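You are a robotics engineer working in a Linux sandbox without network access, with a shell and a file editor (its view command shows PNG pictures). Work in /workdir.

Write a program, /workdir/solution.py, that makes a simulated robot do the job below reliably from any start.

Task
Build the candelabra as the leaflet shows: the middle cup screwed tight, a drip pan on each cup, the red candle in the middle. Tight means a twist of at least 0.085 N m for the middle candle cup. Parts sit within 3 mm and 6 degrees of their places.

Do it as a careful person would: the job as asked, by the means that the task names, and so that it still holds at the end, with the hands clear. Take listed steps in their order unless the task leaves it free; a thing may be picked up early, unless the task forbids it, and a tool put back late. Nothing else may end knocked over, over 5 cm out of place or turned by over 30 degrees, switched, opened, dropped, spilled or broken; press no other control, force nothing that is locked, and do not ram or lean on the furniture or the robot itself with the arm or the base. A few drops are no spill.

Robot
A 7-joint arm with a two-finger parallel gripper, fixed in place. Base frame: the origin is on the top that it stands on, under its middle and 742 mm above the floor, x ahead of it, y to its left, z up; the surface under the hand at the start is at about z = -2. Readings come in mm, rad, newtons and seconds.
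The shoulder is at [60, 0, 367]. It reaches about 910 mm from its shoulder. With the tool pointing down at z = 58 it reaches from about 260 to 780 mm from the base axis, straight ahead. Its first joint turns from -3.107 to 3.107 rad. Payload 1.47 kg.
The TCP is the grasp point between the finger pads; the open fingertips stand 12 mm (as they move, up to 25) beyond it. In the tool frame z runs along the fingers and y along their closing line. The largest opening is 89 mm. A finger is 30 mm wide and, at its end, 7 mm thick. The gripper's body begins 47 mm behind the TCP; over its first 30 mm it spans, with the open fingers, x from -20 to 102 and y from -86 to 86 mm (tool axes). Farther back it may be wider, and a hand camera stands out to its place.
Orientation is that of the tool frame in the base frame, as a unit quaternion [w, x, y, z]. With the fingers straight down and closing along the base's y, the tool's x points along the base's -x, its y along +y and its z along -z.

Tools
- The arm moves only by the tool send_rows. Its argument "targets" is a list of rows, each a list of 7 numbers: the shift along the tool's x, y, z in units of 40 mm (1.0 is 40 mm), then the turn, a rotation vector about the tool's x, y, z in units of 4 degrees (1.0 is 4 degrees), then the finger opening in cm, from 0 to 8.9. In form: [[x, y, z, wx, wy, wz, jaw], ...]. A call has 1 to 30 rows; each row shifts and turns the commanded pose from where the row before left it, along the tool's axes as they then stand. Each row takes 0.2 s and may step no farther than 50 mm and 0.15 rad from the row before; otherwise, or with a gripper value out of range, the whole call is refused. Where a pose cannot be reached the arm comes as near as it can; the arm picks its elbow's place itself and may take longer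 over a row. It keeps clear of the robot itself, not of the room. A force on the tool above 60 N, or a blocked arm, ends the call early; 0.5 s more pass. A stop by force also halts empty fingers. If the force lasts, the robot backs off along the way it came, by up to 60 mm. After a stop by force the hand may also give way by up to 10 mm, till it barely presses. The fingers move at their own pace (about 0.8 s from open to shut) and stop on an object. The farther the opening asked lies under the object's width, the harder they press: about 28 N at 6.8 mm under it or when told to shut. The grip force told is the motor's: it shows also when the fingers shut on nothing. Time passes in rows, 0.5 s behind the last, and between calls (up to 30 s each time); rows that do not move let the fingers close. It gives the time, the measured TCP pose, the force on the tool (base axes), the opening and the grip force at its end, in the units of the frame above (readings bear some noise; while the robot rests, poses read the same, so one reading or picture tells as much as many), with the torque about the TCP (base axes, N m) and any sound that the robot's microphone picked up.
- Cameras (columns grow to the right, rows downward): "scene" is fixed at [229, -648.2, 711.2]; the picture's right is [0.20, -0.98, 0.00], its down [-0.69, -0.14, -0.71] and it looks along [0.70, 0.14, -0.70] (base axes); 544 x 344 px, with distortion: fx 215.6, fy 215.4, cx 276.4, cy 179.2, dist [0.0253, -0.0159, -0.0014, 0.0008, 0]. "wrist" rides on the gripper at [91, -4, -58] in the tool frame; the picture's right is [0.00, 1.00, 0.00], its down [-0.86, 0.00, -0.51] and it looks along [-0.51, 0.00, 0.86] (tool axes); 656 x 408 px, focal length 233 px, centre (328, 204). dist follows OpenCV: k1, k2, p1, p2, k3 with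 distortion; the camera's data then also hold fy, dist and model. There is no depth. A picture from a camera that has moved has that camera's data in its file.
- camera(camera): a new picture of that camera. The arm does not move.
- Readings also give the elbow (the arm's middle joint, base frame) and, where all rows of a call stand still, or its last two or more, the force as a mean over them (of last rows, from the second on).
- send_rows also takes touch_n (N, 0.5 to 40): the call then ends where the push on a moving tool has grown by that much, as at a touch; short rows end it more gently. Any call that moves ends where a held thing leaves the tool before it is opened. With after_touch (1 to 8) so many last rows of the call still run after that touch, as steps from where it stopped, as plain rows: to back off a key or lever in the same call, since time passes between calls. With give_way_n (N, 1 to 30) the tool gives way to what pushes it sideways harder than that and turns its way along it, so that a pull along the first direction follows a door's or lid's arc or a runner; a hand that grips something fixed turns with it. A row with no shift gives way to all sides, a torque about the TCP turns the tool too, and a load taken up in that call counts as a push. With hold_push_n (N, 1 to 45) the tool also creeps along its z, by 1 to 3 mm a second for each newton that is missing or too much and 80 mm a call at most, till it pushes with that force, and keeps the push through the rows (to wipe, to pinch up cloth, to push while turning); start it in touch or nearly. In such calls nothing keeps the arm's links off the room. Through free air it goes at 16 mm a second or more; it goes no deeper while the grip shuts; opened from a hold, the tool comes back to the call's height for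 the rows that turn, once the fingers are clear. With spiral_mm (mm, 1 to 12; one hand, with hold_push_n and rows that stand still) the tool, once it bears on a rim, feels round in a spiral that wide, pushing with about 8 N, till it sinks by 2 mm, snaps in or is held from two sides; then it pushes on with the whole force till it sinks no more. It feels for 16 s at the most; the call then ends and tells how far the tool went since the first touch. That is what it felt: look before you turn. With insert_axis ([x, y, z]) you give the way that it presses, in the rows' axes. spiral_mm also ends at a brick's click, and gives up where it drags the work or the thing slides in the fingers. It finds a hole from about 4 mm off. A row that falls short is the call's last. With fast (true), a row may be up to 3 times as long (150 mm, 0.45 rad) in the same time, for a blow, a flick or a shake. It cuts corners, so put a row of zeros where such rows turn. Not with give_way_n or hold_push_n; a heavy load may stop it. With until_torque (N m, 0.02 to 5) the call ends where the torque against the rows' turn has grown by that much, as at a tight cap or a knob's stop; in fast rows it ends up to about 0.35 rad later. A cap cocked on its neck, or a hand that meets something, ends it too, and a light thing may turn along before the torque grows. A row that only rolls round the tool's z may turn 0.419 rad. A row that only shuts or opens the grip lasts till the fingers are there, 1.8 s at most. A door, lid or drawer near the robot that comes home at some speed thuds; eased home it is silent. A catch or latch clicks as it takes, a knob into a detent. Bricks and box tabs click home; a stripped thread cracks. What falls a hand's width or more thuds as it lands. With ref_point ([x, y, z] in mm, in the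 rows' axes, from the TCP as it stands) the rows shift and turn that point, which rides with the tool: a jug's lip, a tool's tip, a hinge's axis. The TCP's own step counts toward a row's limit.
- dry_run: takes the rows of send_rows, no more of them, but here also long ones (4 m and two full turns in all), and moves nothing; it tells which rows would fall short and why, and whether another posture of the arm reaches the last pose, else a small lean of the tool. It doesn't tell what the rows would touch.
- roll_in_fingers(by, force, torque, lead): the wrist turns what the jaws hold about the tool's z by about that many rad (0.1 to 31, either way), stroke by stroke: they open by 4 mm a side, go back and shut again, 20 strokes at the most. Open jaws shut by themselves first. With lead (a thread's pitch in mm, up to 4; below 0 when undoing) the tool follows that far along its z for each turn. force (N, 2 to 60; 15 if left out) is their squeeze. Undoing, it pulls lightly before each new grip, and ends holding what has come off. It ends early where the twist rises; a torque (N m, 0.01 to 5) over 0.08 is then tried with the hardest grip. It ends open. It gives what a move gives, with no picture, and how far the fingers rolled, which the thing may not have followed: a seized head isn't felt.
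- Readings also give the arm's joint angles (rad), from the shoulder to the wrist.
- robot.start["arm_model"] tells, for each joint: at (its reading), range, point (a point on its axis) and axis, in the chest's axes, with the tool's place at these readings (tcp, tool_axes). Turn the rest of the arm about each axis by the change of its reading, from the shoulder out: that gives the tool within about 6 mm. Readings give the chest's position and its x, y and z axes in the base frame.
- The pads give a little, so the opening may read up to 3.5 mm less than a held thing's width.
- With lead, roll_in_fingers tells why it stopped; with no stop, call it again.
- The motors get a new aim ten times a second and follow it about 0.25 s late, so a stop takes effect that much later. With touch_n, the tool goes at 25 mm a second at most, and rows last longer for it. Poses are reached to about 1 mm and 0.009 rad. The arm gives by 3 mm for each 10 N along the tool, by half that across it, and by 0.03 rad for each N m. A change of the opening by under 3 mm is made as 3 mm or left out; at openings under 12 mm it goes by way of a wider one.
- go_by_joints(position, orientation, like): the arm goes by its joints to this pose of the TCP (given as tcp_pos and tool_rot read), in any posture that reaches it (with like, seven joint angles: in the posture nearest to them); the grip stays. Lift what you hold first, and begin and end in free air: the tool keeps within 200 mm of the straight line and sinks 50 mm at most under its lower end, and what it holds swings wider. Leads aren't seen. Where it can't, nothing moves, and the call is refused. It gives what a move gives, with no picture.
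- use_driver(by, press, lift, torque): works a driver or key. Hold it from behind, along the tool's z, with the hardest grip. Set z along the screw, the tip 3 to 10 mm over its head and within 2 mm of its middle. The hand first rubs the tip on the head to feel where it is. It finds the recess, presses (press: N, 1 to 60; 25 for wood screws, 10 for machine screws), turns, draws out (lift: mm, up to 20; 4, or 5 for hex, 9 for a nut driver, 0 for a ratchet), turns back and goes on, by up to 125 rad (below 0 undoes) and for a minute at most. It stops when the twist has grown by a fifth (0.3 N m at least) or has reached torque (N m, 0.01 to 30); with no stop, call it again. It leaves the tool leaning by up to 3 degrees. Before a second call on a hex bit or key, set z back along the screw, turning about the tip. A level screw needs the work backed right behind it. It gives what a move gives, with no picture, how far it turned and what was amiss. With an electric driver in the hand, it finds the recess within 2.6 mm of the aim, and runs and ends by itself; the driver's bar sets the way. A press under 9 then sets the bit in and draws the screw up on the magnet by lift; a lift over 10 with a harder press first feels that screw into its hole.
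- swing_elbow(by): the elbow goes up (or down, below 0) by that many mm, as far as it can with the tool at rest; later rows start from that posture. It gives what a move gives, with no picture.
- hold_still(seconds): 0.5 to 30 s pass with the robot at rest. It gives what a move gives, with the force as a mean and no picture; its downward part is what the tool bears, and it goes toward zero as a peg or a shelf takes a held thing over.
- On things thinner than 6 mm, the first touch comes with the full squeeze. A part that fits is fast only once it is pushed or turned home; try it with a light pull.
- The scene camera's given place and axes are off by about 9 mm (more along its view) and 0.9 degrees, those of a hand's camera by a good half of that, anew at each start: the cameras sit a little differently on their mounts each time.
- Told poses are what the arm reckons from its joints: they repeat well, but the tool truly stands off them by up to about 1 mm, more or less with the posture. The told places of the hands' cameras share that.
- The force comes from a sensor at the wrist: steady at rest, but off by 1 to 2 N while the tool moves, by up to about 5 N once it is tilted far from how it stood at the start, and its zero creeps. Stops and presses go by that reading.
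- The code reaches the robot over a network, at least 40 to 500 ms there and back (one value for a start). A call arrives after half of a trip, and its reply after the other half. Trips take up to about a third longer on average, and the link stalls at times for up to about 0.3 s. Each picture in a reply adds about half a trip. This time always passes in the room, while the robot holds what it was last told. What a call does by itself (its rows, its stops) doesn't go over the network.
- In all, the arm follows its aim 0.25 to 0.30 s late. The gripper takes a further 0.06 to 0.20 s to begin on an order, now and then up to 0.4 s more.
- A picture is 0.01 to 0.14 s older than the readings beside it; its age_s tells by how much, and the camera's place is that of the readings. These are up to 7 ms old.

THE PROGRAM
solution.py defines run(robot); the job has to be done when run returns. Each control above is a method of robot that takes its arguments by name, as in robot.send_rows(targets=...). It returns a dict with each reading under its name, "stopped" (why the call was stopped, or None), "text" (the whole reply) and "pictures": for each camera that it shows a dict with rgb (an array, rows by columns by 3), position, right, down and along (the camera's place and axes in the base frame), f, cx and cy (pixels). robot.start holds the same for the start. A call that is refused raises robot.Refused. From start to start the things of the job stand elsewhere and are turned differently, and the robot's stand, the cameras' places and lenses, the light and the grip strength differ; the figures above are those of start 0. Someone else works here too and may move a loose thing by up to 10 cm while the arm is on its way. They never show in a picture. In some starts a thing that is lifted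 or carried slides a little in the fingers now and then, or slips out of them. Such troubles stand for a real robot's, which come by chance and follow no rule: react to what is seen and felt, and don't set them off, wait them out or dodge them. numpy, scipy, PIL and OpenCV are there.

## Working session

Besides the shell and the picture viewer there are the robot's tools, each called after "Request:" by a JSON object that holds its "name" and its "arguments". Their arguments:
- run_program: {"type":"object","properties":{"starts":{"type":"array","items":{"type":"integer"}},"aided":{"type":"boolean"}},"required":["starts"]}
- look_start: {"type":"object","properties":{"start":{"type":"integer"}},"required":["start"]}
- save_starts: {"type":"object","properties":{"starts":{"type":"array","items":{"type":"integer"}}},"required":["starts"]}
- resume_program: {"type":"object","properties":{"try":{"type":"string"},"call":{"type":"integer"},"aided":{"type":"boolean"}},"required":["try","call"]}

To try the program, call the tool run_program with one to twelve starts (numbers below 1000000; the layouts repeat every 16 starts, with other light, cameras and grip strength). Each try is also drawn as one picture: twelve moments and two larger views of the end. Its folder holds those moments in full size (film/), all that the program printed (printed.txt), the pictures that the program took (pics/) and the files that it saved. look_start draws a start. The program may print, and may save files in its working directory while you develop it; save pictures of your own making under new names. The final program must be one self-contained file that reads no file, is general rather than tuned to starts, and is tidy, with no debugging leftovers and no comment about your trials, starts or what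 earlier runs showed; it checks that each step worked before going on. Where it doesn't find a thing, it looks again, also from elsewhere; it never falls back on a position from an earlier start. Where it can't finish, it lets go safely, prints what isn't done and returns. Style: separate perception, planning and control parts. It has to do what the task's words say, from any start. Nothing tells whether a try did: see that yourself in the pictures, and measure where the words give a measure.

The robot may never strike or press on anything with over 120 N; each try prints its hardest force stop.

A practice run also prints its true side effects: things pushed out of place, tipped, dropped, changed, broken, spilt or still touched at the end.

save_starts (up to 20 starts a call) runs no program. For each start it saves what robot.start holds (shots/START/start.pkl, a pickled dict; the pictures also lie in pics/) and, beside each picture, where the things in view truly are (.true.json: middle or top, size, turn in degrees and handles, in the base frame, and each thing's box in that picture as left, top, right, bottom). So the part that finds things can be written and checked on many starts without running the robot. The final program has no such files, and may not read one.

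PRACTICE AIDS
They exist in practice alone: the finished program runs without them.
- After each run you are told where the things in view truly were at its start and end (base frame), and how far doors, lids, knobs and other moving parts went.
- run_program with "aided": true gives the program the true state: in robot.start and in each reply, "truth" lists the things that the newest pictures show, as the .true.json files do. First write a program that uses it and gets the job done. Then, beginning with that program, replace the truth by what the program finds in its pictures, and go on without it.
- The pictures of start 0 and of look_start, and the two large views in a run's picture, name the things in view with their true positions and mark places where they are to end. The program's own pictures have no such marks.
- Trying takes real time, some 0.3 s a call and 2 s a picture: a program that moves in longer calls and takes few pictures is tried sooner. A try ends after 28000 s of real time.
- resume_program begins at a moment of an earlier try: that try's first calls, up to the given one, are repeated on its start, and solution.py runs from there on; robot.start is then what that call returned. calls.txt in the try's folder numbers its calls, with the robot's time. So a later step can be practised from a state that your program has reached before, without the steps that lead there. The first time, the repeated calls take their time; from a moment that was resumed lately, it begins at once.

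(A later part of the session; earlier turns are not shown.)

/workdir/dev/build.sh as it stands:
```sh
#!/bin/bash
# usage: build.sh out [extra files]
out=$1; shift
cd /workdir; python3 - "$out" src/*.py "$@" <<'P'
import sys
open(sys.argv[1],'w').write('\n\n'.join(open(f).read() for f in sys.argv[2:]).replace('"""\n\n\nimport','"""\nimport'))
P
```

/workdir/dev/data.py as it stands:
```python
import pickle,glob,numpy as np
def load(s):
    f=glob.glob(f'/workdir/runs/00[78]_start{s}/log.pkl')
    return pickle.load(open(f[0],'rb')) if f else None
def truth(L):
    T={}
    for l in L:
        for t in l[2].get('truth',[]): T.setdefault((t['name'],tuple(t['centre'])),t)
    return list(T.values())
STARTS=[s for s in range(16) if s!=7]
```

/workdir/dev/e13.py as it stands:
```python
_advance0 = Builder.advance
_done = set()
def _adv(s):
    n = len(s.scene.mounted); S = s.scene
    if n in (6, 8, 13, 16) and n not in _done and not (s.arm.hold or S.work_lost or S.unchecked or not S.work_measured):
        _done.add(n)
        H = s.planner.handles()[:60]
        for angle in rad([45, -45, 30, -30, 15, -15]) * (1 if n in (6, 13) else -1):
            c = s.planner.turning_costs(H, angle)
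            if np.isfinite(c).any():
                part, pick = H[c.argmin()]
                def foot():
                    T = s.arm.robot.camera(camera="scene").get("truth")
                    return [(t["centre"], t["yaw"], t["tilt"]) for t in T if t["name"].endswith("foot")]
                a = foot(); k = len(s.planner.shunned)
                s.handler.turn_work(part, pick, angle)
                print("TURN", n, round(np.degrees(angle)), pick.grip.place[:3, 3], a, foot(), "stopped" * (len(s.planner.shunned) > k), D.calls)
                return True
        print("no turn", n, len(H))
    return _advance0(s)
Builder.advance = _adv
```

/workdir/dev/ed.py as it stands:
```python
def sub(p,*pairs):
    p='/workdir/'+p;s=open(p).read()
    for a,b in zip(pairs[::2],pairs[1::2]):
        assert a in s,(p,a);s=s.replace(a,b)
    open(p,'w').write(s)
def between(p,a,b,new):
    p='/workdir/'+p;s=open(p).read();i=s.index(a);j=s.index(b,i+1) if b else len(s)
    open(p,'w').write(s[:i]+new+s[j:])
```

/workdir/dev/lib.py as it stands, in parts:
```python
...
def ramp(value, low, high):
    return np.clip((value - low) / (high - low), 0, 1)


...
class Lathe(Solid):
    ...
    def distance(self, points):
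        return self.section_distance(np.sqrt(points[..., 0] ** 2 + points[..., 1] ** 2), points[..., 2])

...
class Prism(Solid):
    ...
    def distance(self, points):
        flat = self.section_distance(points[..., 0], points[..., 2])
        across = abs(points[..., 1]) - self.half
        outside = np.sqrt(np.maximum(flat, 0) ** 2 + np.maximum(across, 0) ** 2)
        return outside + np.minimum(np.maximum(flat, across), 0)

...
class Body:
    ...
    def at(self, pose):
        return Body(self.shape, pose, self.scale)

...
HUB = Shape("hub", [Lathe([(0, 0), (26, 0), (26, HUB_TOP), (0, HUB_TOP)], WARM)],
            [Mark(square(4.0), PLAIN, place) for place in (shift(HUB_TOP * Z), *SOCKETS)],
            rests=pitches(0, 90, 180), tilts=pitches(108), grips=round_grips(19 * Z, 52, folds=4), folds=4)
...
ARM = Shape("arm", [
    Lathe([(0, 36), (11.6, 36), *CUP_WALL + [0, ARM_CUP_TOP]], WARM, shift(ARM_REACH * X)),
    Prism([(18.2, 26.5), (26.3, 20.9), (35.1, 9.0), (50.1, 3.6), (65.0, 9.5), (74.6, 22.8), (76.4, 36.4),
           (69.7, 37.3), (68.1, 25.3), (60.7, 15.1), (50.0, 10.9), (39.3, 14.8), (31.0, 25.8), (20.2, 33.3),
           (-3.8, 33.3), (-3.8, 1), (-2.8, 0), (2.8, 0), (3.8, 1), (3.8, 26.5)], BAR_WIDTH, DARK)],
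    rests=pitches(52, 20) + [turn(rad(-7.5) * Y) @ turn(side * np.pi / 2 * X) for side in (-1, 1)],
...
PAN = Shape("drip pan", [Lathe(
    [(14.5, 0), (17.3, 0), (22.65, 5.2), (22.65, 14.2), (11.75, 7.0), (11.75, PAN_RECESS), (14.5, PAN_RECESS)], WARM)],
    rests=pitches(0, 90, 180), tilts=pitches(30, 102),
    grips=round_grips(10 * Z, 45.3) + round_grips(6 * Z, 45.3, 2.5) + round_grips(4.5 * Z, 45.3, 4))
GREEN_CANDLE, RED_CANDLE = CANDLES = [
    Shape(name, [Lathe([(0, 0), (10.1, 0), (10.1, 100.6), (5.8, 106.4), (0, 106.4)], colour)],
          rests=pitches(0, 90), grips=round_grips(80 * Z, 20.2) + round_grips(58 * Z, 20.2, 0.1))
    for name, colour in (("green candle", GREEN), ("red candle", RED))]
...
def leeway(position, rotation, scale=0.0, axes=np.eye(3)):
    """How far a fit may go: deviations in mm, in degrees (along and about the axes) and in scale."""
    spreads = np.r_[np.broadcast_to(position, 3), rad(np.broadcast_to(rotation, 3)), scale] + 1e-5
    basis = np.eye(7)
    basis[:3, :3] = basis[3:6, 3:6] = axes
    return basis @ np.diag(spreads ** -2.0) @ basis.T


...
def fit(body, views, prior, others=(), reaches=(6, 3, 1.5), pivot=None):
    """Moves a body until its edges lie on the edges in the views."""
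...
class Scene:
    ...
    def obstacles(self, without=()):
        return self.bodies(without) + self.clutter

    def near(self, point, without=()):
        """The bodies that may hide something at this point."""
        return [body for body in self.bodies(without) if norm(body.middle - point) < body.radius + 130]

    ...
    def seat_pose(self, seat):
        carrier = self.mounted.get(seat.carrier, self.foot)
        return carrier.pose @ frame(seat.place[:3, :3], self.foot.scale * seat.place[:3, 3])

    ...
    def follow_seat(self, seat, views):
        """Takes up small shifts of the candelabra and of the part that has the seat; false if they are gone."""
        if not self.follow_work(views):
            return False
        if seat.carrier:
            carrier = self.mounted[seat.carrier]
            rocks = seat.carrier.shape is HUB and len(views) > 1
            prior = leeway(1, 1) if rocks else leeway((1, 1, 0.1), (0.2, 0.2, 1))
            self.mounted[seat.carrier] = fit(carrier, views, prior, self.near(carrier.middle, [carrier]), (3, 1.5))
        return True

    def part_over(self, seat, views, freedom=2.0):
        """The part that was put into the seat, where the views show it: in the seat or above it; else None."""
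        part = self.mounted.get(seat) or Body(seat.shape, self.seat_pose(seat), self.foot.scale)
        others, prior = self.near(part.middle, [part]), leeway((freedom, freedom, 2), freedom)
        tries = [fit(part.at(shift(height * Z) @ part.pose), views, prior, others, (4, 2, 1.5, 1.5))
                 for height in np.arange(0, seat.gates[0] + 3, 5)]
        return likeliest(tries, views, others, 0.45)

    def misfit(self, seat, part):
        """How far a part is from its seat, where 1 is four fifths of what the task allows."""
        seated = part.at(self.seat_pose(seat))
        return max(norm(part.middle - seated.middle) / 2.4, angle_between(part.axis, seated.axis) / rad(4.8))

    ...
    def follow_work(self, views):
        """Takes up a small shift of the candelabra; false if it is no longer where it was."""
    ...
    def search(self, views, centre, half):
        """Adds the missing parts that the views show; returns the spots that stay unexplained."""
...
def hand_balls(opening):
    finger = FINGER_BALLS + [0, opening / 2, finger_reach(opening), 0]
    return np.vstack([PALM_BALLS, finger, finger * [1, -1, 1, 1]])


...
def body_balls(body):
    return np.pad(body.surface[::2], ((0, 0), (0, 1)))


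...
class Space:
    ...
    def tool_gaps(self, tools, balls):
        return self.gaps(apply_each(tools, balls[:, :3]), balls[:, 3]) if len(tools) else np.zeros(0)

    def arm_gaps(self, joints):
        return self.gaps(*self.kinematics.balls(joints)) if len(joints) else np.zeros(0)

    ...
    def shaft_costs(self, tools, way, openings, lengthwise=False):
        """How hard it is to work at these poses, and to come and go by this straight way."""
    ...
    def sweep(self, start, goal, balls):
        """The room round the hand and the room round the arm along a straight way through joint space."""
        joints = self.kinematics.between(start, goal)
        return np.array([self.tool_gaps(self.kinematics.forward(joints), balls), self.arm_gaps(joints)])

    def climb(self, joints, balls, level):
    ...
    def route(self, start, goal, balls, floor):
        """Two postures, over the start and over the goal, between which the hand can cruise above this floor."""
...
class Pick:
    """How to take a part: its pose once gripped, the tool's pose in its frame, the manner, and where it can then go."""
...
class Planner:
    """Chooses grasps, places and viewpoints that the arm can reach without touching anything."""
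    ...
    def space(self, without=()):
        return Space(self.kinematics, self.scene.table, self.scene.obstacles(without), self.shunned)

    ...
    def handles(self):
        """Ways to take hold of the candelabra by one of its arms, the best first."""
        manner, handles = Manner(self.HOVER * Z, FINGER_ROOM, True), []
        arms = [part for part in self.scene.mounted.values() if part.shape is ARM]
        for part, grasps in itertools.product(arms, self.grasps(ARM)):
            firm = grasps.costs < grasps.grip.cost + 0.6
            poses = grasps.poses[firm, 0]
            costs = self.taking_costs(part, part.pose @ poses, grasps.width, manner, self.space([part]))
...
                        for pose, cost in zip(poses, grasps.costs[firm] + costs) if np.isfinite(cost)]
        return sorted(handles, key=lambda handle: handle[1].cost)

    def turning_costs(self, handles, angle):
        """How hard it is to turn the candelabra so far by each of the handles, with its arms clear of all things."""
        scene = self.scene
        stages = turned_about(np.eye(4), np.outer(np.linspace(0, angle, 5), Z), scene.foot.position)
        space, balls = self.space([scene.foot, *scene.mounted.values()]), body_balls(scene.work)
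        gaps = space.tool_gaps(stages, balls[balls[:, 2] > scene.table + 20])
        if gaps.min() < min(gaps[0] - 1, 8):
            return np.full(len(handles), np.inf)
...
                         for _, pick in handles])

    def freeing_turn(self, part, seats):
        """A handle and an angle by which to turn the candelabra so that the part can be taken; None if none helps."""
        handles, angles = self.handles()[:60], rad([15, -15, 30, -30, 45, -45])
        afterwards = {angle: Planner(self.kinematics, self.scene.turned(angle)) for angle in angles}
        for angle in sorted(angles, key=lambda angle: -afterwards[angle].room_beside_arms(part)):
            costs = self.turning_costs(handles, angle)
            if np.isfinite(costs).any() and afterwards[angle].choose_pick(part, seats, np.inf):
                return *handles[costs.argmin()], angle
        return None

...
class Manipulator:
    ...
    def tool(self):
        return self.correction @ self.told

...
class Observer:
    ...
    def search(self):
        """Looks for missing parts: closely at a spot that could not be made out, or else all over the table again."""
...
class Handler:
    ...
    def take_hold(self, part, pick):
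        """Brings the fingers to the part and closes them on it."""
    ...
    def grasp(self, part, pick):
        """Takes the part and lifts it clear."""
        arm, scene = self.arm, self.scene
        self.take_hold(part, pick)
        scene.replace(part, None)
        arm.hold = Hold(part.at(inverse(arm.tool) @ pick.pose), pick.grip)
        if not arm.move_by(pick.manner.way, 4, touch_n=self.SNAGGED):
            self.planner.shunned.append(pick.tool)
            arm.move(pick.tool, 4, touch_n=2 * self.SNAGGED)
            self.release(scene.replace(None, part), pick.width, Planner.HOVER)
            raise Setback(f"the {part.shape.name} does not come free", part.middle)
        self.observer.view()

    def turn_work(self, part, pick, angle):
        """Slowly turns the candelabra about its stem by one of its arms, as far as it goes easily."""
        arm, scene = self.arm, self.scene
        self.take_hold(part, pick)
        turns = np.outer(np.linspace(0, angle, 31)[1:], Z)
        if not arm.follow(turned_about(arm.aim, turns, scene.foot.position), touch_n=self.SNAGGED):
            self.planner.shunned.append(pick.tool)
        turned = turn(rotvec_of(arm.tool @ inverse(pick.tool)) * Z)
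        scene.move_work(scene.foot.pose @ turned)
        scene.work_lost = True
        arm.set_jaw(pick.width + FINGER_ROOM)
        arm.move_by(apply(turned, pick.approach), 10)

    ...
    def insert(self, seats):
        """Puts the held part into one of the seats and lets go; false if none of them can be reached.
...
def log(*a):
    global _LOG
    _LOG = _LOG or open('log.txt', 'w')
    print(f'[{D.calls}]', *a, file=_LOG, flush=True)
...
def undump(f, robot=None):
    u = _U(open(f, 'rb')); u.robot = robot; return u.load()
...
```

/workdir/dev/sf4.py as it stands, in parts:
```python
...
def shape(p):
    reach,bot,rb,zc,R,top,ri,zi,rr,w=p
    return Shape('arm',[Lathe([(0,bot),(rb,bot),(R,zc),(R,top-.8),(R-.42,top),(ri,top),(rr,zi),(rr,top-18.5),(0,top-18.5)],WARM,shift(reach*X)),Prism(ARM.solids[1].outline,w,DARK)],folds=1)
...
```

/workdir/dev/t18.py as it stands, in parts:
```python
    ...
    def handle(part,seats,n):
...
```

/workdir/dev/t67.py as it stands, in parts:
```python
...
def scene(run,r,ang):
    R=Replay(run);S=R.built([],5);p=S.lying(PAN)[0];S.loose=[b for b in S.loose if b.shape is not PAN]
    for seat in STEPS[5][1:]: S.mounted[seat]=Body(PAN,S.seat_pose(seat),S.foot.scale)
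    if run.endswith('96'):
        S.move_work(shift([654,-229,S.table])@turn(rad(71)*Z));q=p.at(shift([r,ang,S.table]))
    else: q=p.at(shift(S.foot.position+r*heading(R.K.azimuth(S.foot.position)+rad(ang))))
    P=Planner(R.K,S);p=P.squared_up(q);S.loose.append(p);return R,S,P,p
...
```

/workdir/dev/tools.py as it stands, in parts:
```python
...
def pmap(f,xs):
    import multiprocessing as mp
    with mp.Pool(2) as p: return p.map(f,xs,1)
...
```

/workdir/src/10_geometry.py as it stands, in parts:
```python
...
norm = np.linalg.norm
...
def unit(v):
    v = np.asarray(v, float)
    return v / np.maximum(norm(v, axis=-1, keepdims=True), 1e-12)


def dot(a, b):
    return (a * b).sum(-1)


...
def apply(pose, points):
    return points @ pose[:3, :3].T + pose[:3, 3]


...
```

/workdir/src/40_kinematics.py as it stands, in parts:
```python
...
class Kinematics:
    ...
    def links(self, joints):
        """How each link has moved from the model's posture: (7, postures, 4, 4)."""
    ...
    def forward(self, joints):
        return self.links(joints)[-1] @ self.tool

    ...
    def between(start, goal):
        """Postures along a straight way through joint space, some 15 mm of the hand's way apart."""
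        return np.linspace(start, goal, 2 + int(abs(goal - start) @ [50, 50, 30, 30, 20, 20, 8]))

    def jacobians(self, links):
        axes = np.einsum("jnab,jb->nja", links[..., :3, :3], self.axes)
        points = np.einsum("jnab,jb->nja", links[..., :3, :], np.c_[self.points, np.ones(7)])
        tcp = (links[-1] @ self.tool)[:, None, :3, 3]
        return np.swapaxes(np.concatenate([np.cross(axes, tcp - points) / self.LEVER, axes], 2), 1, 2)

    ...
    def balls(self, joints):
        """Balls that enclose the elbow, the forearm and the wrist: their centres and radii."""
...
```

```bash
cd /workdir && python3 - <<'E'
import sys; sys.path.insert(0,'dev')
from ed import *
sub('src/44_grasps.py',
'''            handles += [(part, Pick(part.pose, pose, grasps, manner, None, cost))
''','''            handles += [Pick(part.pose, pose, grasps, manner, None, cost)
''',
'key=lambda handle: handle[1].cost)','key=lambda handle: handle.cost)',
'''        return np.array([pick.cost + space.shaft_costs(stages @ pick.tool, pick.manner.way, pick.openings, True).max()
                         for _, pick in handles])
''','''        return np.array([pick.cost + space.shaft_costs(stages @ pick.tool, pick.manner.way, pick.openings, True).max()
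                         for pick in handles])
''',
'return *handles[costs.argmin()], angle','return handles[costs.argmin()], angle')
sub('src/54_handler.py',
'def turn_work(self, part, pick, angle):','def turn_work(self, pick, angle):',
'''        self.take_hold(part, pick)
        turns =''','''        self.take_hold(scene.work, pick)
        turns =''')
E
sed -i 's/part, pick = H\[/pick = H[/; s/turn_work(part, pick/turn_work(pick/' dev/e13.py
dev/build.sh dev/lib.py dev/debug.py
cat > dev/t70.py <<'E'
from tools import *
import re,glob
lib.log=lambda *a:0
def blocks(run,key):
    for b in open(f'/workdir/runs/{run}/log.txt').read().split('=== advance'):
        if re.search(key,b): yield [int(x) for x in re.findall(r'\] view (\d+)',b)],b
def job(run):
    out=[]
    for ns,b in blocks(run,r'\] confirm '):
        L=[undump(f'/workdir/runs/{run}/v/{n}.pkl') for n in ns];row=[]
        for prior in (leeway((1,1,.1),(.2,.2,1)),leeway(1,(.2,.2,1)),leeway(1,1)):
            S=undump(f'/workdir/runs/{run}/v/{ns[0]}.pkl')[1];seat=S.unchecked[0];V=[]
            if not seat.carrier or seat.carrier.shape is HUB: break
            for v,*_ in L[:2]:
                V.append(v);S.follow_work([v]);S.follow_work(V);c=S.mounted[seat.carrier]
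                S.mounted[seat.carrier]=fit(c,V,prior if len(V)>1 else leeway((1,1,.1),(.2,.2,1)),S.near(c.middle,[c]),(3,1.5))
            p=S.part_over(seat,V);q=p.at(S.seat_pose(seat));row.append((S.misfit(seat,p),(p.middle-q.middle)[2]))
        if row: out.append((seat.shape is PAN,*np.ravel(row)))
    for ns,b in blocks(run,'NEVERMATCH'): pass
    return out
if __name__=='__main__':
    A=np.vstack(pmap(job,[os.path.basename(d) for d in glob.glob('/workdir/runs/047_*')]))
    for k in (1,0):
        B=A[A[:,0]==k,1:];print(len(B));print(np.percentile(B,[0,10,50,90,100],axis=0))
E
cd dev; timeout 550 python3 t70.py
```

```text
48
[[ 0.19 -3.15  0.17 -2.59  0.18 -2.65]
 [ 0.33 -2.69  0.32 -2.24  0.3  -2.03]
 [ 0.97 -2.12  0.73 -1.47  0.57 -1.21]
 [ 1.2  -0.08  0.98 -0.26  0.9  -0.44]
 [ 1.41  0.88  1.34  0.12  1.18  0.16]]
36
[[ 0.19 -2.36  0.19 -2.13  0.19 -1.96]
 [ 0.25 -2.06  0.21 -1.27  0.22 -1.11]
 [ 0.65  0.1   0.57  0.15  0.49 -0.01]
 [ 1.09  1.11  0.99  0.88  0.9   0.89]
 [ 1.35  1.99  1.32  1.92  1.2   1.76]]
```

```bash
cd /workdir/dev && sed -i 's/for prior in (leeway((1,1,.1),(.2,.2,1)),leeway(1,(.2,.2,1)),leeway(1,1)):/for prior,re_,pv in ((leeway(2,2),(4,2,1.5),0),(leeway(1,1),(3,1.5),1),(leeway(1,1.5),(4,2,1.5,1.5),1)):/; s/S.near(c.middle,\[c\]),(3,1.5))/S.near(c.middle,[c]),re_,S.foot.point(60*Z) if pv else None)/' t70.py && timeout 550 python3 t70.py; ls /workdir/runs | sed 's/_start.*//' | sort -u | tr '\n' ' '; ls /workdir/runs/*/log.txt | wc -l
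```

```text
48
[[ 0.26 -2.41  0.17 -2.09  0.24 -2.08]
 [ 0.3  -1.44  0.29 -1.76  0.3  -1.52]
 [ 0.49 -0.84  0.54 -0.98  0.5  -0.88]
 [ 0.7  -0.27  0.8  -0.27  0.76 -0.29]
 [ 1.04  0.26  0.88  0.25  0.9   0.18]]
36
[[ 0.18 -2.03  0.18 -1.76  0.18 -1.86]
 [ 0.24 -0.99  0.29 -0.97  0.32 -1.25]
 [ 0.48  0.07  0.49  0.2   0.5  -0.08]
 [ 0.9   0.9   0.82  0.88  0.87  0.89]
 [ 1.56  2.09  1.14  1.69  1.18  1.45]]
002 003 004 005 006 007 008 009 010 011 012 013 014 015 016 017 018 019 020 021 022 023 024 025 026 027 028 029 030 031 032 033 034 037 038 039 040 043 044 045 047 39
```

```bash
cd /workdir && python3 - <<'E'
import sys; sys.path.insert(0,'dev')
from ed import *
sub('src/36_scene.py',
'''        """Takes up small shifts of the candelabra and of the part that has the seat; false if they are gone."""
''','''        """Takes up small shifts of the candelabra and of the part that has the seat; false if they are gone.

        That part may also have rocked in its own seat, which it takes more than one view to tell.
        """
''',
'''            rocks = seat.carrier.shape is HUB and len(views) > 1
            prior = leeway(1, 1) if rocks else leeway((1, 1, 0.1), (0.2, 0.2, 1))
            self.mounted[seat.carrier] = fit(carrier, views, prior, self.near(carrier.middle, [carrier]), (3, 1.5))
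''','''            others = self.near(carrier.middle, [carrier])
            prior = leeway(1, 1.2) if len(views) > 1 else leeway((1, 1, 0.1), (0.2, 0.2, 1))
            self.mounted[seat.carrier] = fit(carrier, views, prior, others, (3, 1.5), carrier.position)
''')
E
dev/build.sh dev/lib.py dev/debug.py
cat > dev/t71.py <<'E'
from t70 import *
def job(run):
    out=[]
    for ns,b in blocks(run,r'\] confirm '):
        L=[undump(f'/workdir/runs/{run}/v/{n}.pkl') for n in ns];S=L[0][1];seat=S.unchecked[0];V=[]
        for v,*_ in L:
            V.append(v);S.follow_work([v]);S.follow_seat(seat,V)
        p=S.part_over(seat,V)
        if p: q=p.at(S.seat_pose(seat));out.append(({PAN:0,ARM:1,GREEN_CANDLE:2,RED_CANDLE:2}.get(seat.shape,3),S.misfit(seat,p),(p.middle-q.middle)[2],S.misfit(seat,p)-.6-.15*len(V)))
    for ns,b in blocks(run,'NOPE'): pass
    return out
if __name__=='__main__':
    A=np.vstack(pmap(job,[os.path.basename(d) for d in glob.glob('/workdir/runs/047_*')]))
    for k in range(4):
        B=A[A[:,0]==k,1:];print(len(B));print(np.percentile(B,[0,10,50,90,100],axis=0).T)
E
cd dev; timeout 550 python3 t71.py; cd ..; grep -n "was moved" runs/047_start{58,65}/log.txt | head; grep -n "SETBACK" runs/047_start65/log.txt | head
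```

```text
48
[[ 0.19  0.3   0.47  0.6   0.67]
 [-1.4  -1.14 -0.88 -0.34  0.11]
 [-1.1  -0.85 -0.61 -0.4  -0.29]]
25
[[ 0.23  0.27  0.32  0.39  0.44]
 [-0.92 -0.58 -0.3  -0.02  0.47]
 [-0.93 -0.86 -0.61 -0.53 -0.31]]
36
[[ 0.17  0.26  0.43  0.67  1.14]
 [-1.77 -0.93 -0.13  0.87  1.  ]
 [-1.04 -0.77 -0.55 -0.29  0.24]]
18
[[ 0.17  0.19  0.27  0.32  0.37]
 [-0.39 -0.17  0.05  0.33  0.7 ]
 [-0.73 -0.71 -0.63 -0.58 -0.53]]
266:[184] put_down SETBACK the hand met something
267:[184] deliver SETBACK the hand met something
270:[185] review SETBACK the arm was stopped on its way
300:[202] put_down SETBACK the hand met something
301:[202] deliver SETBACK the hand met something
```

```bash
cd /workdir; sed -n '250,272p;292,302p' runs/047_start65/log.txt | sed 's/  */ /g' | cut -c1-230; grep -n "SETBACK.*was" runs/047_start{58,65}/log.txt | head -3;  grep -B12 "SETBACK the green" runs/047_start58/log.txt | grep -E "SEAT|follow_seat" | cut -c1-200
```

```text
[174] send n=8 sum=[ 1.68 0.01 29.95] {'touch_n': 4.0} t=371 p=[691.7 -62.4 55.1] F=[0.2 0.2 0.3] w=22.7 Tz=0.0 
[175] send n=1 sum=[-0. -0. -0.] t=373 p=[691.6 -62.4 55.1] F=[0.1 0.2 0.3] w=7.6 Tz=0.0 
[176] send n=15 sum=[ -3.36 0.07 -59.91] {'touch_n': 11.0} t=377 p=[691.4 -61.9 115.4] F=[-0.1 0.5 -0.7] w=7.6 Tz=-0.01 
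[177] hold t=378 p=[691.5 -61.8 115.1] F=[ 0. 0.4 -0.8] w=7.6 Tz=-0.01 
[178] hold 0.87 seen=278 moved [ 0.24 0.01 -0.02] deg [-0.05 0.18 0. ] <arm [681.99 -73.11 84.61] s=0.970 tilt=53.2 yaw=-130.8 | candle arm err=[-0.01 -0.11 0.61] tilt=52 yaw=-131.0>
[178] view 42
[178] grasp -> None 
[178] fetch -> None cpu=4.7
[178] === advance [first arm] real=374 cpu=62
[179] go_b dq=0.00 dp=0.5 t=381 p=[691.5 -62.6 224.4] F=[-0.5 0.3 -0.6] w=7.6 Tz=-0.01 
[180] go_b dq=0.06 dp=0.8 t=383 p=[ 612.8 -143.5 213.5] F=[ 0. 0.2 -0.9] w=7.6 Tz=0.0 
[180] REFUSED go_by_joints it found no way there; nothing moved
[181] go_b dq=0.01 dp=1.1 t=385 p=[ 552.9 -168.3 209.5] F=[-0.1 0.3 -0.5] w=7.6 Tz=0.0 
[182] go_b dq=0.09 dp=4.2 t=387 p=[ 480.3 -187.7 208. ] F=[-2.5 -4. 0.5] w=7.6 Tz=0.18 
[183] send n=30 sum=[-47.87 -3.91 88.61] {'touch_n': 4.0} t=389 p=[ 487. -181.3 189.9] F=[ 0. 0.7 -0.7] w=7.6 Tz=0.03 stopped in row 7: TOUCH's line, as far along as the tool got 
[184] send n=2 sum=[ 5.81 8.59 -17.5 ] t=391 p=[ 484.3 -178.1 207.5] F=[ 3.7 11. -3.6] w=7.6 Tz=-0.37 
[184] put_down SETBACK the hand met something
[184] deliver SETBACK the hand met something
[184] === advance [first arm] real=390 cpu=64
[185] go_b dq=1.37 dp=67.4 t=392 p=[ 468.4 -259.5 236.1] F=[ -8.4 -39.1 17.4] w=7.6 Tz=1.64 the arm was blocked; the commanded pose is now the measured one 
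[185] review SETBACK the arm was stopped on its way
[185] === advance [first arm] real=392 cpu=64
[185] REFUSED go_by_joints it found no way there; nothing moved
[198] search -> [[433.4 0.5 90.75] [318.4 0.5 26.75] [543.4 0.5 90.75] [ 598.4 -279.5 50.75] [ 578.4 -319.5 90.75] [503.4 0.5 98.75] [ 633.4 -199.5 2.75] [ 668.4 -204.5 50.75] [ 668.4 -299.5 98.75] [363.4 -29.5 98.75] [ 728.4 -199
[198] review -> None cpu=10.8
[198] === advance [first arm] real=429 cpu=75
[198] REFUSED go_by_joints it found no way there; nothing moved
[199] go_b dq=0.04 dp=0.4 t=430 p=[ 508.2 -133.5 202.3] F=[-0.6 0.5 -0.9] w=7.6 Tz=-0.02 
[200] go_b dq=0.08 dp=4.3 t=432 p=[493.9 72.9 207. ] F=[-0.8 4.9 -0.8] w=7.6 Tz=-0.19 
[201] send n=30 sum=[-41.36 3.89 81.38] {'touch_n': 4.0} t=439 p=[500.4 65.1 117.2] F=[-0.6 0.5 -0.5] w=7.6 Tz=-0.04 
[202] send n=7 sum=[ 39.88 -8.76 -80.64] t=441 p=[493.6 77.2 207.7] F=[-0.2 6.8 1.2] w=7.6 Tz=-0.3 
[202] put_down SETBACK the hand met something
[202] deliver SETBACK the hand met something
[202] === advance [first arm] real=454 cpu=77
runs/047_start65/log.txt:270:[185] review SETBACK the arm was stopped on its way
[1489] follow_seat [green candle on the second arm [v335 v336 v337]] -> True P[372.16 342.79  94.95] 
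[1489] SEAT green candle on the second arm 3 share=0.84 misfit=1.17 off=[-2.43 -0.51  1.33] deg=1.9 | green candle err=[ 0.11 -0.4   0.39] tilt=1 yaw=145.0
[1492] follow_seat [green candle on the second arm [v335 v336 v337 v338]] -> True P[372.   343.02  94.95] 
[1492] SEAT green candle on the second arm 4 share=0.83 misfit=1.31 off=[-2.82 -0.16  1.4 ] deg=1.7 | green candle err=[ 0.37 -0.48  0.47] tilt=1 yaw=145.0
```

```bash
cd /workdir; cat src/40_kinematics.py; cat > dev/t72.py <<'E'
from tools import *
lib.log=lambda *a:0
for n in (184,185,198,202):
    b=undump(f'/workdir/runs/047_start65/v/state{n}.pkl');a=b.arm;K=a.kinematics
    c,r=K.balls(a.joints[None]);hb=a.balls;p=apply(a.tool,hb[:,:3])
    d=norm(p[:,None]-c[0][None],axis=2)-hb[:,3:]-r
    print(n,a.joints,'z',a.tool[:3,2],'x',a.tool[:3,0],a.force,a.reading['torque'],a.reading['elbow']);print('  self gaps',d.min(0))
    print('  ',sorted((round((o.distance(p)-hb[:,3]).min()),o.shape.name) for o in b.scene.obstacles())[:3],sorted((round((o.distance(c[0])-r).min()),o.shape.name) for o in b.scene.obstacles())[:2])
    F,T=a.force@a.tool[:3,:3],np.array(a.reading['torque'])@a.tool[:3,:3]*1000
    if norm(F)>4: print('   line of force (tool)',np.cross(F,T)/dot(F,F),unit(F),dot(unit(F),T))
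E
cd dev; timeout 100 python3 t72.py
```

```text
# =====================================================================================
# Planning
# =====================================================================================

DOWN = turn(np.pi * X)


def leaning(azimuth, lean, roll=0.0):
    """The tool pointing down and leaning outward; at no roll its camera is on the outer side."""
    about = np.multiply.outer
    return turn(about(azimuth, Z)) @ turn(about(lean, -Y)) @ turn(about(roll, Z)) @ DOWN


class Kinematics:
    """The arm's forward and inverse kinematics, for many postures at once."""

    LEVER = 200.0
    STRAIGHTEST_ELBOW = 0.56

    def __init__(self, start):
        model = start["arm_model"]
        chest = frame(np.array(start["chest axes"]).T, start["chest position"])
        self.at = np.array(model["at"])
        self.low, self.high = (np.array(model["range"]) + [0.08, -0.08]).T
        self.low[3] = self.STRAIGHTEST_ELBOW
        self.points = apply(chest, np.array(model["point"]))
        self.axes = unit(np.array(model["axis"]) @ chest[:3, :3].T)
        _, tool_y, tool_z = np.array(model["tool_axes"])
        self.tool = chest @ axes_frame(tool_y, tool_z, model["tcp"])
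        self.shoulder = self.points[0]
        self.skews = np.cross(np.eye(3), self.axes[:, None])

    def azimuth(self, point):
        return yaw_of(point - self.shoulder)

    def radius(self, point):
        return norm((point - self.shoulder)[..., :2], axis=-1)

    def within_reach(self, tools):
        """Whether the wrist, which can circle the tool's axis, can be within an arm's length of the shoulder."""
        wrist = apply(inverse(self.tool), self.points[5])
        to_shoulder = self.shoulder - tools[..., :3, 3]
        along = dot(to_shoulder, tools[..., :3, 2])
        across = np.sqrt(abs(dot(to_shoulder, to_shoulder) - along ** 2))
        length = norm(self.points[[0, 5]] - self.points[3], axis=1).sum()
        return np.hypot(along - wrist[2], across - norm(wrist[:2])) < length - 2

    def links(self, joints):
        """How each link has moved from the model's posture: (7, postures, 4, 4)."""
        moved, result = np.eye(4), []
        for angle, skew, point in zip((joints - self.at).T, self.skews, self.points):
            angle = angle[:, None, None]
            rotation = np.eye(3) + np.sin(angle) * skew + (1 - np.cos(angle)) * (skew @ skew)
            moved = moved @ frame(rotation, point - rotation @ point)
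            result.append(moved)
        return np.array(result)

    def forward(self, joints):
        return self.links(joints)[-1] @ self.tool

    @staticmethod
    def between(start, goal):
        """Postures along a straight way through joint space, some 15 mm of the hand's way apart."""
        return np.linspace(start, goal, 2 + int(abs(goal - start) @ [50, 50, 30, 30, 20, 20, 8]))

    def jacobians(self, links):
        axes = np.einsum("jnab,jb->nja", links[..., :3, :3], self.axes)
        points = np.einsum("jnab,jb->nja", links[..., :3, :], np.c_[self.points, np.ones(7)])
        tcp = (links[-1] @ self.tool)[:, None, :3, 3]
        return np.swapaxes(np.concatenate([np.cross(axes, tcp - points) / self.LEVER, axes], 2), 1, 2)

    def first_guess(self, poses):
        flange = poses[:, :3, 3] - 250 * poses[:, :3, 2]
        joints = np.tile([0, 0.3, 0, 1.8, 0, 0.8, 0], (len(poses), 1))
        joints[:, 0] = self.azimuth(flange)
        rest = inverse(self.forward(joints)) @ poses
        joints[:, 6] = np.arctan2(rest[:, 1, 0] - rest[:, 0, 1], rest[:, 0, 0] + rest[:, 1, 1])
        return joints

    def easing(self, joints):
        """The way in which the arm would rather move: the elbow up, unless the last joint is near its end."""
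        excess = np.maximum(abs(joints[:, 6:]) - self.high[6] + 0.1, 0)
        return -joints * (ramp(excess, 0.07, 0) * [0, 0, 0.5, 0, 0.05, 0, 0] + excess * [0, 0, 0, 0, 0, 0, 1.2])

    def solve(self, poses, joints=None, rounds=16):
        """Postures with the elbow up that come nearest to the poses, and which of them get there."""
        joints = self.first_guess(poses) if joints is None else np.broadcast_to(joints, (len(poses), 7))
        for number in range(rounds):
            links = self.links(joints)
            tool, jacobian = links[-1] @ self.tool, self.jacobians(links)
            error = np.c_[(poses - tool)[:, :3, 3] / self.LEVER,
                          np.cross(tool[:, :3, :3], poses[:, :3, :3], axis=1).sum(2) / 2]
            drift = self.easing(joints) * (number < rounds - 5)
            damping = (2e-4 + 0.05 * dot(error, error))[:, None, None] * np.eye(6)
            mobility = jacobian @ np.swapaxes(jacobian, 1, 2) + damping
            effort = np.linalg.solve(mobility, error[..., None] - jacobian @ drift[..., None])
            step = drift + (jacobian * effort).sum(1)
            joints = joints + step / np.maximum(abs(step).max(1, keepdims=True) / 0.5, 1)
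            joints[:, 6] = wrap(joints[:, 6])
            joints[:, :6] = joints[:, :6].clip(self.low[:6], self.high[:6])
        return joints, (norm(error, axis=1) < 2e-3) & (abs(joints[:, 6]) < self.high[6])

    def far_end(self, pose, way):
        """The postures, one or none, at the far end of a straight way that leads away from this pose."""
        far, reached = self.solve(shift(way) @ pose[None], self.solve(pose[None])[0])
        return far[reached]

    def strain(self, joints):
        """How awkward the postures are: near a joint's end, near to losing a direction of motion, or elbow out."""
        weakest = np.linalg.svd(self.jacobians(self.links(joints)), compute_uv=False)[:, -1]
        room = np.minimum(joints - self.low, self.high - joints)
        twisted = abs(joints) @ [0, 0, 1.5, 0, 0.05, 0, 0.05] + 1.5 * ramp(abs(joints[:, 2]), 0.08, 0.2)
        return ramp(weakest, 0.3, 0.05) ** 2 + (ramp(room, 0.3, 0) ** 2).sum(1) + twisted

    def balls(self, joints):
        """Balls that enclose the elbow, the forearm and the wrist: their centres and radii."""
        links = self.links(joints)
        across = np.array([[-1], [0], [1]])
        elbow = self.points[3] + 35 * across * self.axes[3]
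        forearm = self.points[4] - np.outer(np.arange(40, 341, 30), self.axes[4])
        wrist = self.points[5] + 45 * across * self.axes[5]
        centres = np.hstack([apply_each(links[3], np.vstack([elbow, forearm])), apply_each(links[4], wrist)])
        return centres, np.repeat([62, 50, 50], [len(elbow), len(forearm), len(wrist)])
184 [-0.41  0.01  0.    2.69 -0.09 -0.07  0.08] z [ 0.46 -0.19 -0.87] x [ 0.8  -0.35  0.5 ] [ 3.7 11.  -3.6] [-0.89, 0.2, -0.37] [109.0, -21.9, 660.0]
  self gaps [238.94 236.55 237.68 -24.57 -14.8    3.09  25.68  50.88  77.57 105.19 133.39 161.99 190.87 219.96 -11.03 -23.23 -11.01]
   [(122, 'foot'), (132, 'hub'), (135, 'arm')] [(87, "robot's stand"), (189, 'leaflet')]
   line of force (tool) [  6.53 -19.72 -78.29] [-0.22 -0.95  0.22] 19.668950703408704
185 [-0.42 -0.01 -0.18  2.62 -0.21 -0.02  0.21] z [ 0.44 -0.29 -0.85] x [ 0.7  -0.48  0.53] [ -8.4 -39.1  17.4] [3.3, -0.22, 1.64] [99.8, -27.9, 660.9]
  self gaps [243.41 240.19 240.44 -22.93 -12.02   6.49  29.39  54.73  81.5  109.15 137.37 165.98 194.86 223.95 -11.97 -23.8  -11.05]
   [(134, 'arm'), (151, 'leaflet'), (163, 'arm')] [(103, "robot's stand"), (179, 'leaflet')]
   line of force (tool) [ -4.13 -13.53 -83.31] [ 0.51  0.85 -0.16] 215.94273307100326
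198 [-0.75  0.21 -0.01  2.08  0.42  0.98  1.11] z [ 0.18  0.29 -0.94] x [-0.5  -0.79 -0.35] [-0.3  0.3 -0.5] [-0.07, -0.02, -0.03] [141.1, -77.0, 642.9]
  self gaps [302.73 303.37 306.94   8.86  34.74  62.04  90.16 118.78 147.73 176.9  206.23 235.68 265.22 294.83 -11.74 -24.06 -11.72]
   [(61, 'leaflet'), (116, 'arm'), (168, 'arm')] [(154, "robot's stand"), (210, 'leaflet')]
202 [ 0.03 -0.05  0.19  2.76  0.22 -0.09 -0.17] z [ 0.5   0.08 -0.86] x [0.85 0.15 0.5 ] [-0.2  6.8  1.2] [-0.66, 0.11, -0.3] [97.1, 11.1, 662.0]
  self gaps [234.43 234.17 237.44 -26.05 -16.73   0.99  23.54  48.75  75.48 103.12 131.35 159.97 188.88 217.99 -11.05 -23.77 -11.9 ]
   [(140, 'foot'), (145, 'hub'), (158, "robot's stand")] [(72, "robot's stand"), (234, 'green candle')]
   line of force (tool) [   5.55    9.98 -104.97] [ 0.21 -0.97 -0.08] 75.27541005693342
```

```bash
cd /workdir; sed -n 181,186p runs/047_start65/calls.txt | cut -c1-300; grep -hE "go_b dq" runs/*/log.txt | awk '{split($4,a,"="); if (a[2]>2) n++; t++} END{print n,t}'; grep -E "go_b dq" runs/*/log.txt | awk '{split($4,a,"="); if (a[2]>2.5) print}' | sed 's/  */ /g' | cut -c1-150 | head -30; grep -c REFUSED runs/*/log.txt | grep -v ":0"
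```

```text
181 385.3 s go_by_joints
182 386.9 s go_by_joints
183 389.1 s send_rows
184 391.1 s send_rows
185 392.4 s go_by_joints
186 395.8 s go_by_joints
40 7795
runs/013_start11/log.txt:[30] go_b dq=0.02 dp=6.3 t=190 p=[467.1 -98.1 163.5] F=[ -1.2 -1.4 -10.8] w=8.0 
runs/015_start11/log.txt:[3] go_b dq=1.09 dp=84.1 t=159 p=[480.6 -94.2 64.5] F=[ 4.7 -0.1 3.6] w=50.8 the force on the tool passed its limit at 185 N 
runs/023_start0/log.txt:[1203] go_b dq=0.02 dp=2.8 t=2684 p=[ 612.1 -253.8 366.5] F=[ 0. -0.4 -1. ] w=22.9 
runs/023_start6/log.txt:[780] go_b dq=0.00 dp=2.7 t=1695 p=[499.1 440.2 210.7] F=[ 0.6 -1.3 -2.1] w=45.2 
runs/024_start10/log.txt:[709] go_b dq=0.01 dp=2.7 t=1512 p=[265.2 510.7 216.1] F=[ 0.2 -0.6 -0.4] w=63.2 Tz=-0.03 
runs/024_start13/log.txt:[879] go_b dq=0.04 dp=15.5 t=1618 p=[301.3 463.1 344.3] F=[ 0.3 -0.3 -0.5] w=14.4 Tz=0.01 the held thing left the tool; the c
runs/024_start15/log.txt:[412] go_b dq=0.02 dp=2.9 t=793 p=[663. 45.8 199.4] F=[-0.3 -0.7 -1.2] w=8.0 Tz=0.06 
runs/024_start15/log.txt:[713] go_b dq=0.04 dp=2.8 t=1521 p=[ 734.5 -127.2 221.8] F=[ 0.2 0. -1. ] w=37.6 Tz=0.0 
runs/024_start15/log.txt:[825] go_b dq=0.01 dp=2.6 t=1726 p=[633.4 39.1 207.7] F=[ 0. 0.3 -0.9] w=45.6 Tz=0.01 
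runs/024_start3/log.txt:[313] go_b dq=0.03 dp=3.5 t=622 p=[807.1 85. 237.9] F=[-1.1 1.8 -1.8] w=8.0 Tz=0.02 
runs/024_start3/log.txt:[378] go_b dq=0.01 dp=2.8 t=761 p=[ 593. -154. 178.3] F=[ 0.4 -0.5 -0.9] w=23.7 Tz=-0.03 
runs/047_start65/log.txt:[182] go_b dq=0.09 dp=4.2 t=387 p=[ 480.3 -187.7 208. ] F=[-2.5 -4. 0.5] w=7.6 Tz=0.18 
runs/047_start65/log.txt:[185] go_b dq=1.37 dp=67.4 t=392 p=[ 468.4 -259.5 236.1] F=[ -8.4 -39.1 17.4] w=7.6 Tz=1.64 the arm was blocked; the commande
runs/047_start65/log.txt:[200] go_b dq=0.08 dp=4.3 t=432 p=[493.9 72.9 207. ] F=[-0.8 4.9 -0.8] w=7.6 Tz=-0.19 
runs/012_start11/log.txt:2
runs/012_start3/log.txt:1
runs/012_start7/log.txt:2
runs/013_start11/log.txt:2
runs/022_start0/log.txt:1
runs/023_start0/log.txt:1
runs/023_start7/log.txt:1
runs/024_start10/log.txt:3
runs/024_start13/log.txt:5
runs/024_start14/log.txt:1
runs/024_start15/log.txt:1
runs/024_start2/log.txt:2
runs/024_start3/log.txt:1
runs/024_start5/log.txt:1
runs/024_start8/log.txt:2
runs/024_start9/log.txt:1
runs/047_start55/log.txt:1
runs/047_start57/log.txt:5
runs/047_start58/log.txt:2
runs/047_start65/log.txt:4
runs/047_start91/log.txt:1
runs/047_start98/log.txt:2
```

```bash
cd /workdir; cat > dev/t73.py <<'E'
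from tools import *
import glob
lib.log=lambda *a:0
b=undump('/workdir/runs/047_start65/v/state184.pkl');K=b.arm.kinematics
W=lambda q:np.linalg.svd(K.jacobians(K.links(np.atleast_2d(q))),compute_uv=False)[:,-1]
for n in (184,185,198,202): print(n,W(undump(f'/workdir/runs/047_start65/v/state{n}.pkl').arm.joints))
np.set_printoptions(precision=3)
for j4 in (2.7,2.2,1.6):
  print('j4',j4)
  for j2 in (-.3,-.15,0,.15,.3,.6,.9): 
    q=np.array([[0,j2,0,j4,0,j6,0] for j6 in (-.6,-.3,-.15,0,.15,.3,.6)]);print(j2,W(q),K.forward(q)[3,[0,2],3].round())
Q=np.array([undump(f)[0].joints for f in glob.glob('/workdir/runs/047_start*/v/[0-9]*.pkl')[::2]]);print(len(Q),np.percentile(W(Q),[0,.5,1,2,5,10,50]));print(Q[np.argsort(W(Q))[:6]])
E
cd dev; timeout 300 python3 t73.py
```

```text
184 [0.02]
185 [0.05]
198 [0.47]
202 [0.03]
j4 2.7
-0.3 [0.185 0.13  0.127 0.151 0.196 0.256 0.4  ] [535. 332.]
-0.15 [0.175 0.088 0.066 0.093 0.151 0.222 0.386] [524. 261.]
0 [0.179 0.073 0.012 0.055 0.128 0.209 0.388] [503. 193.]
0.15 [0.199 0.106 0.074 0.09  0.149 0.227 0.41 ] [472. 128.]
0.3 [0.231 0.164 0.149 0.164 0.209 0.278 0.454] [432.  70.]
0.6 [0.31  0.294 0.304 0.33  0.373 0.433 0.541] [327. -27.]
0.9 [0.38  0.405 0.432 0.469 0.494 0.51  0.541] [199. -88.]
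j4 2.2
-0.3 [0.187 0.125 0.126 0.153 0.196 0.249 0.37 ] [631. 617.]
-0.15 [0.172 0.076 0.064 0.099 0.154 0.217 0.352] [662. 529.]
0 [0.174 0.056 0.006 0.07  0.136 0.205 0.35 ] [679. 437.]
0.15 [0.19  0.086 0.062 0.093 0.151 0.218 0.365] [683. 344.]
0.3 [0.215 0.135 0.124 0.145 0.192 0.253 0.397] [673. 251.]
0.6 [0.28  0.24  0.244 0.267 0.306 0.359 0.481] [611.  75.]
0.9 [0.344 0.338 0.355 0.385 0.427 0.48  0.481] [500. -74.]
j4 1.6
-0.3 [0.186 0.126 0.133 0.163 0.205 0.252 0.354] [551. 968.]
-0.15 [0.17  0.07  0.067 0.106 0.159 0.214 0.329] [635. 888.]
0 [0.171 0.045 0.018 0.079 0.141 0.202 0.325] [706. 796.]
0.15 [0.185 0.074 0.059 0.098 0.154 0.214 0.34 ] [763. 695.]
0.3 [0.206 0.117 0.11  0.139 0.187 0.244 0.368] [804. 586.]
0.6 [0.252 0.197 0.202 0.228 0.271 0.323 0.396] [836. 356.]
0.9 [0.293 0.265 0.279 0.31  0.354 0.407 0.396] [798. 128.]
1006 [0.128 0.177 0.178 0.195 0.24  0.283 0.416]
[[ 0.017  0.065 -0.091  2.594 -0.079  0.138  2.749]
 [-0.349  1.19   0.003  0.789 -0.37   1.241  0.279]
 [ 1.716  0.213  0.049  2.461 -0.339  0.134 -1.154]
 [ 0.845  1.166 -0.044  0.84  -0.087  1.114  1.435]
 [ 0.312  0.25   0.052  2.653  0.248  0.136 -0.869]
 [-0.049 -0.052  0.017  2.611 -0.087  0.237  2.758]]
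```

```bash
cd /workdir; python3 - <<'E'
import sys; sys.path.insert(0,'dev')
from ed import *
sub('src/40_kinematics.py',
'''    def strain(self, joints):
''','''    def agility(self, joints):
        """How readily the tool moves in the direction in which it is hardest to move; zero in a singular posture."""
        return np.linalg.svd(self.jacobians(self.links(joints)), compute_uv=False)[:, -1]

    def strain(self, joints):
''',
'''        weakest = np.linalg.svd(self.jacobians(self.links(joints)), compute_uv=False)[:, -1]
        room = np.minimum(joints - self.low, self.high - joints)
''','''        agility, room = self.agility(joints), np.minimum(joints - self.low, self.high - joints)
''',
'''        return ramp(weakest, 0.3, 0.05) ** 2 + (ramp(room, 0.3, 0) ** 2).sum(1) + twisted
''','''        singular = ramp(agility, 0.3, 0.05) ** 2 + 6 * ramp(agility, 0.13, 0.07)
        return singular + (ramp(room, 0.3, 0) ** 2).sum(1) + twisted
''')
sub('src/42_space.py',
'''        """The room round the hand and the room round the arm along a straight way through joint space."""
        joints = self.kinematics.between(start, goal)
        return np.array([self.tool_gaps(self.kinematics.forward(joints), balls), self.arm_gaps(joints)])
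''','''        """The room round the hand, round the arm and from singular postures, on a straight way through joint space."""
        joints = self.kinematics.between(start, goal)
        from_singular = np.minimum(100 * self.kinematics.agility(joints), 10)
        return np.array([self.tool_gaps(self.kinematics.forward(joints), balls), self.arm_gaps(joints), from_singular])
''')
E
dev/build.sh dev/lib.py dev/debug.py; awk 'length>120{print FILENAME": "FNR}' src/*.py
cat > dev/t74.py <<'E'
from tools import *
import glob
lib.log=lambda *a:0
def job(run):
    b=undump(sorted(glob.glob(f'{run}/v/state*.pkl'))[0]);K=b.arm.kinematics;ag=K.agility;out=[];prev=None
    for n in range(13,len(glob.glob(f'{run}/v/[0-9]*.pkl'))):
        v,S,h,_=undump(f'{run}/v/{n}.pkl');q=v.joints
        if prev is not None and abs(q-prev).max()>.35:
            balls=hand_balls(round(h.width) if h else 40);balls=np.vstack([balls,body_balls(h.part)]) if h else balls;sp=Planner(K,S).space();row=[]
            for K.agility in (lambda j:np.ones(len(j)),ag):
                r=sp.route(prev,q,balls,S.skyline)
                row+=[min(ag(K.between(prev,r[0])).min(),ag(K.between(r[1],q)).min()),ag(K.between(*r)).min()] if r else [-1,-1]
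            out.append(row)
        prev=q
    return out
if __name__=='__main__':
    A=np.vstack(pmap(job,glob.glob('/workdir/runs/047_*')));np.set_printoptions(precision=3);print(len(A),(A<0).sum(0));print(A[(A[:,:2].min(1)<.08)&(A[:,0]>0)])
E
cd dev; timeout 550 python3 t74.py
```

```text
1262 [1 1 1 1]
[[0.046 0.046 0.122 0.122]
 [0.059 0.059 0.121 0.121]
 [0.038 0.038 0.098 0.098]
 [0.031 0.031 0.084 0.084]
 [0.155 0.055 0.103 0.187]
 [0.161 0.032 0.103 0.187]
 [0.024 0.039 0.08  0.155]
 [0.032 0.005 0.094 0.21 ]
 [0.026 0.037 0.096 0.233]
 [0.033 0.005 0.09  0.209]
 [0.082 0.038 0.21  0.334]
 [0.119 0.067 0.117 0.135]
 [0.035 0.07  0.093 0.24 ]
 [0.039 0.03  0.086 0.214]
 [0.138 0.019 0.102 0.083]
 [0.149 0.011 0.121 0.093]
 [0.14  0.064 0.108 0.203]
 [0.021 0.021 0.1   0.1  ]
 [0.021 0.026 0.109 0.131]
 [0.133 0.027 0.116 0.481]
 [0.193 0.072 0.193 0.072]
 [0.133 0.046 0.102 0.26 ]
 [0.133 0.046 0.102 0.26 ]
 [0.141 0.048 0.103 0.267]
 [0.141 0.063 0.103 0.248]
 [0.151 0.014 0.119 0.072]
 [0.119 0.046 0.114 0.144]
 [0.188 0.042 0.1   0.082]
 [0.14  0.039 0.089 0.112]
 [0.152 0.022 0.116 0.148]
 [0.121 0.034 0.116 0.138]
 [0.142 0.016 0.131 0.098]
 [0.142 0.04  0.131 0.112]
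 [0.16  0.018 0.128 0.233]
 [0.16  0.002 0.128 0.233]
 [0.15  0.047 0.113 0.083]
 [0.144 0.061 0.103 0.103]
 [0.076 0.076 0.137 0.137]
 [0.072 0.072 0.138 0.138]
 [0.066 0.066 0.142 0.143]
 [0.078 0.078 0.14  0.14 ]
 [0.128 0.022 0.122 0.104]
 [0.159 0.004 0.122 0.088]
 [0.115 0.017 0.121 0.142]
 [0.168 0.047 0.121 0.147]]
```

```bash
cd /workdir; dev/build.sh solution.py; cp solution.py dev/final_048.py; rm -rf dev/src_048; cp -r src dev/src_048; python3 -c "import solution"; md5sum solution.py
```

```text
dc7fd3e89f3f45418a02567a76a8e68f  solution.py
```

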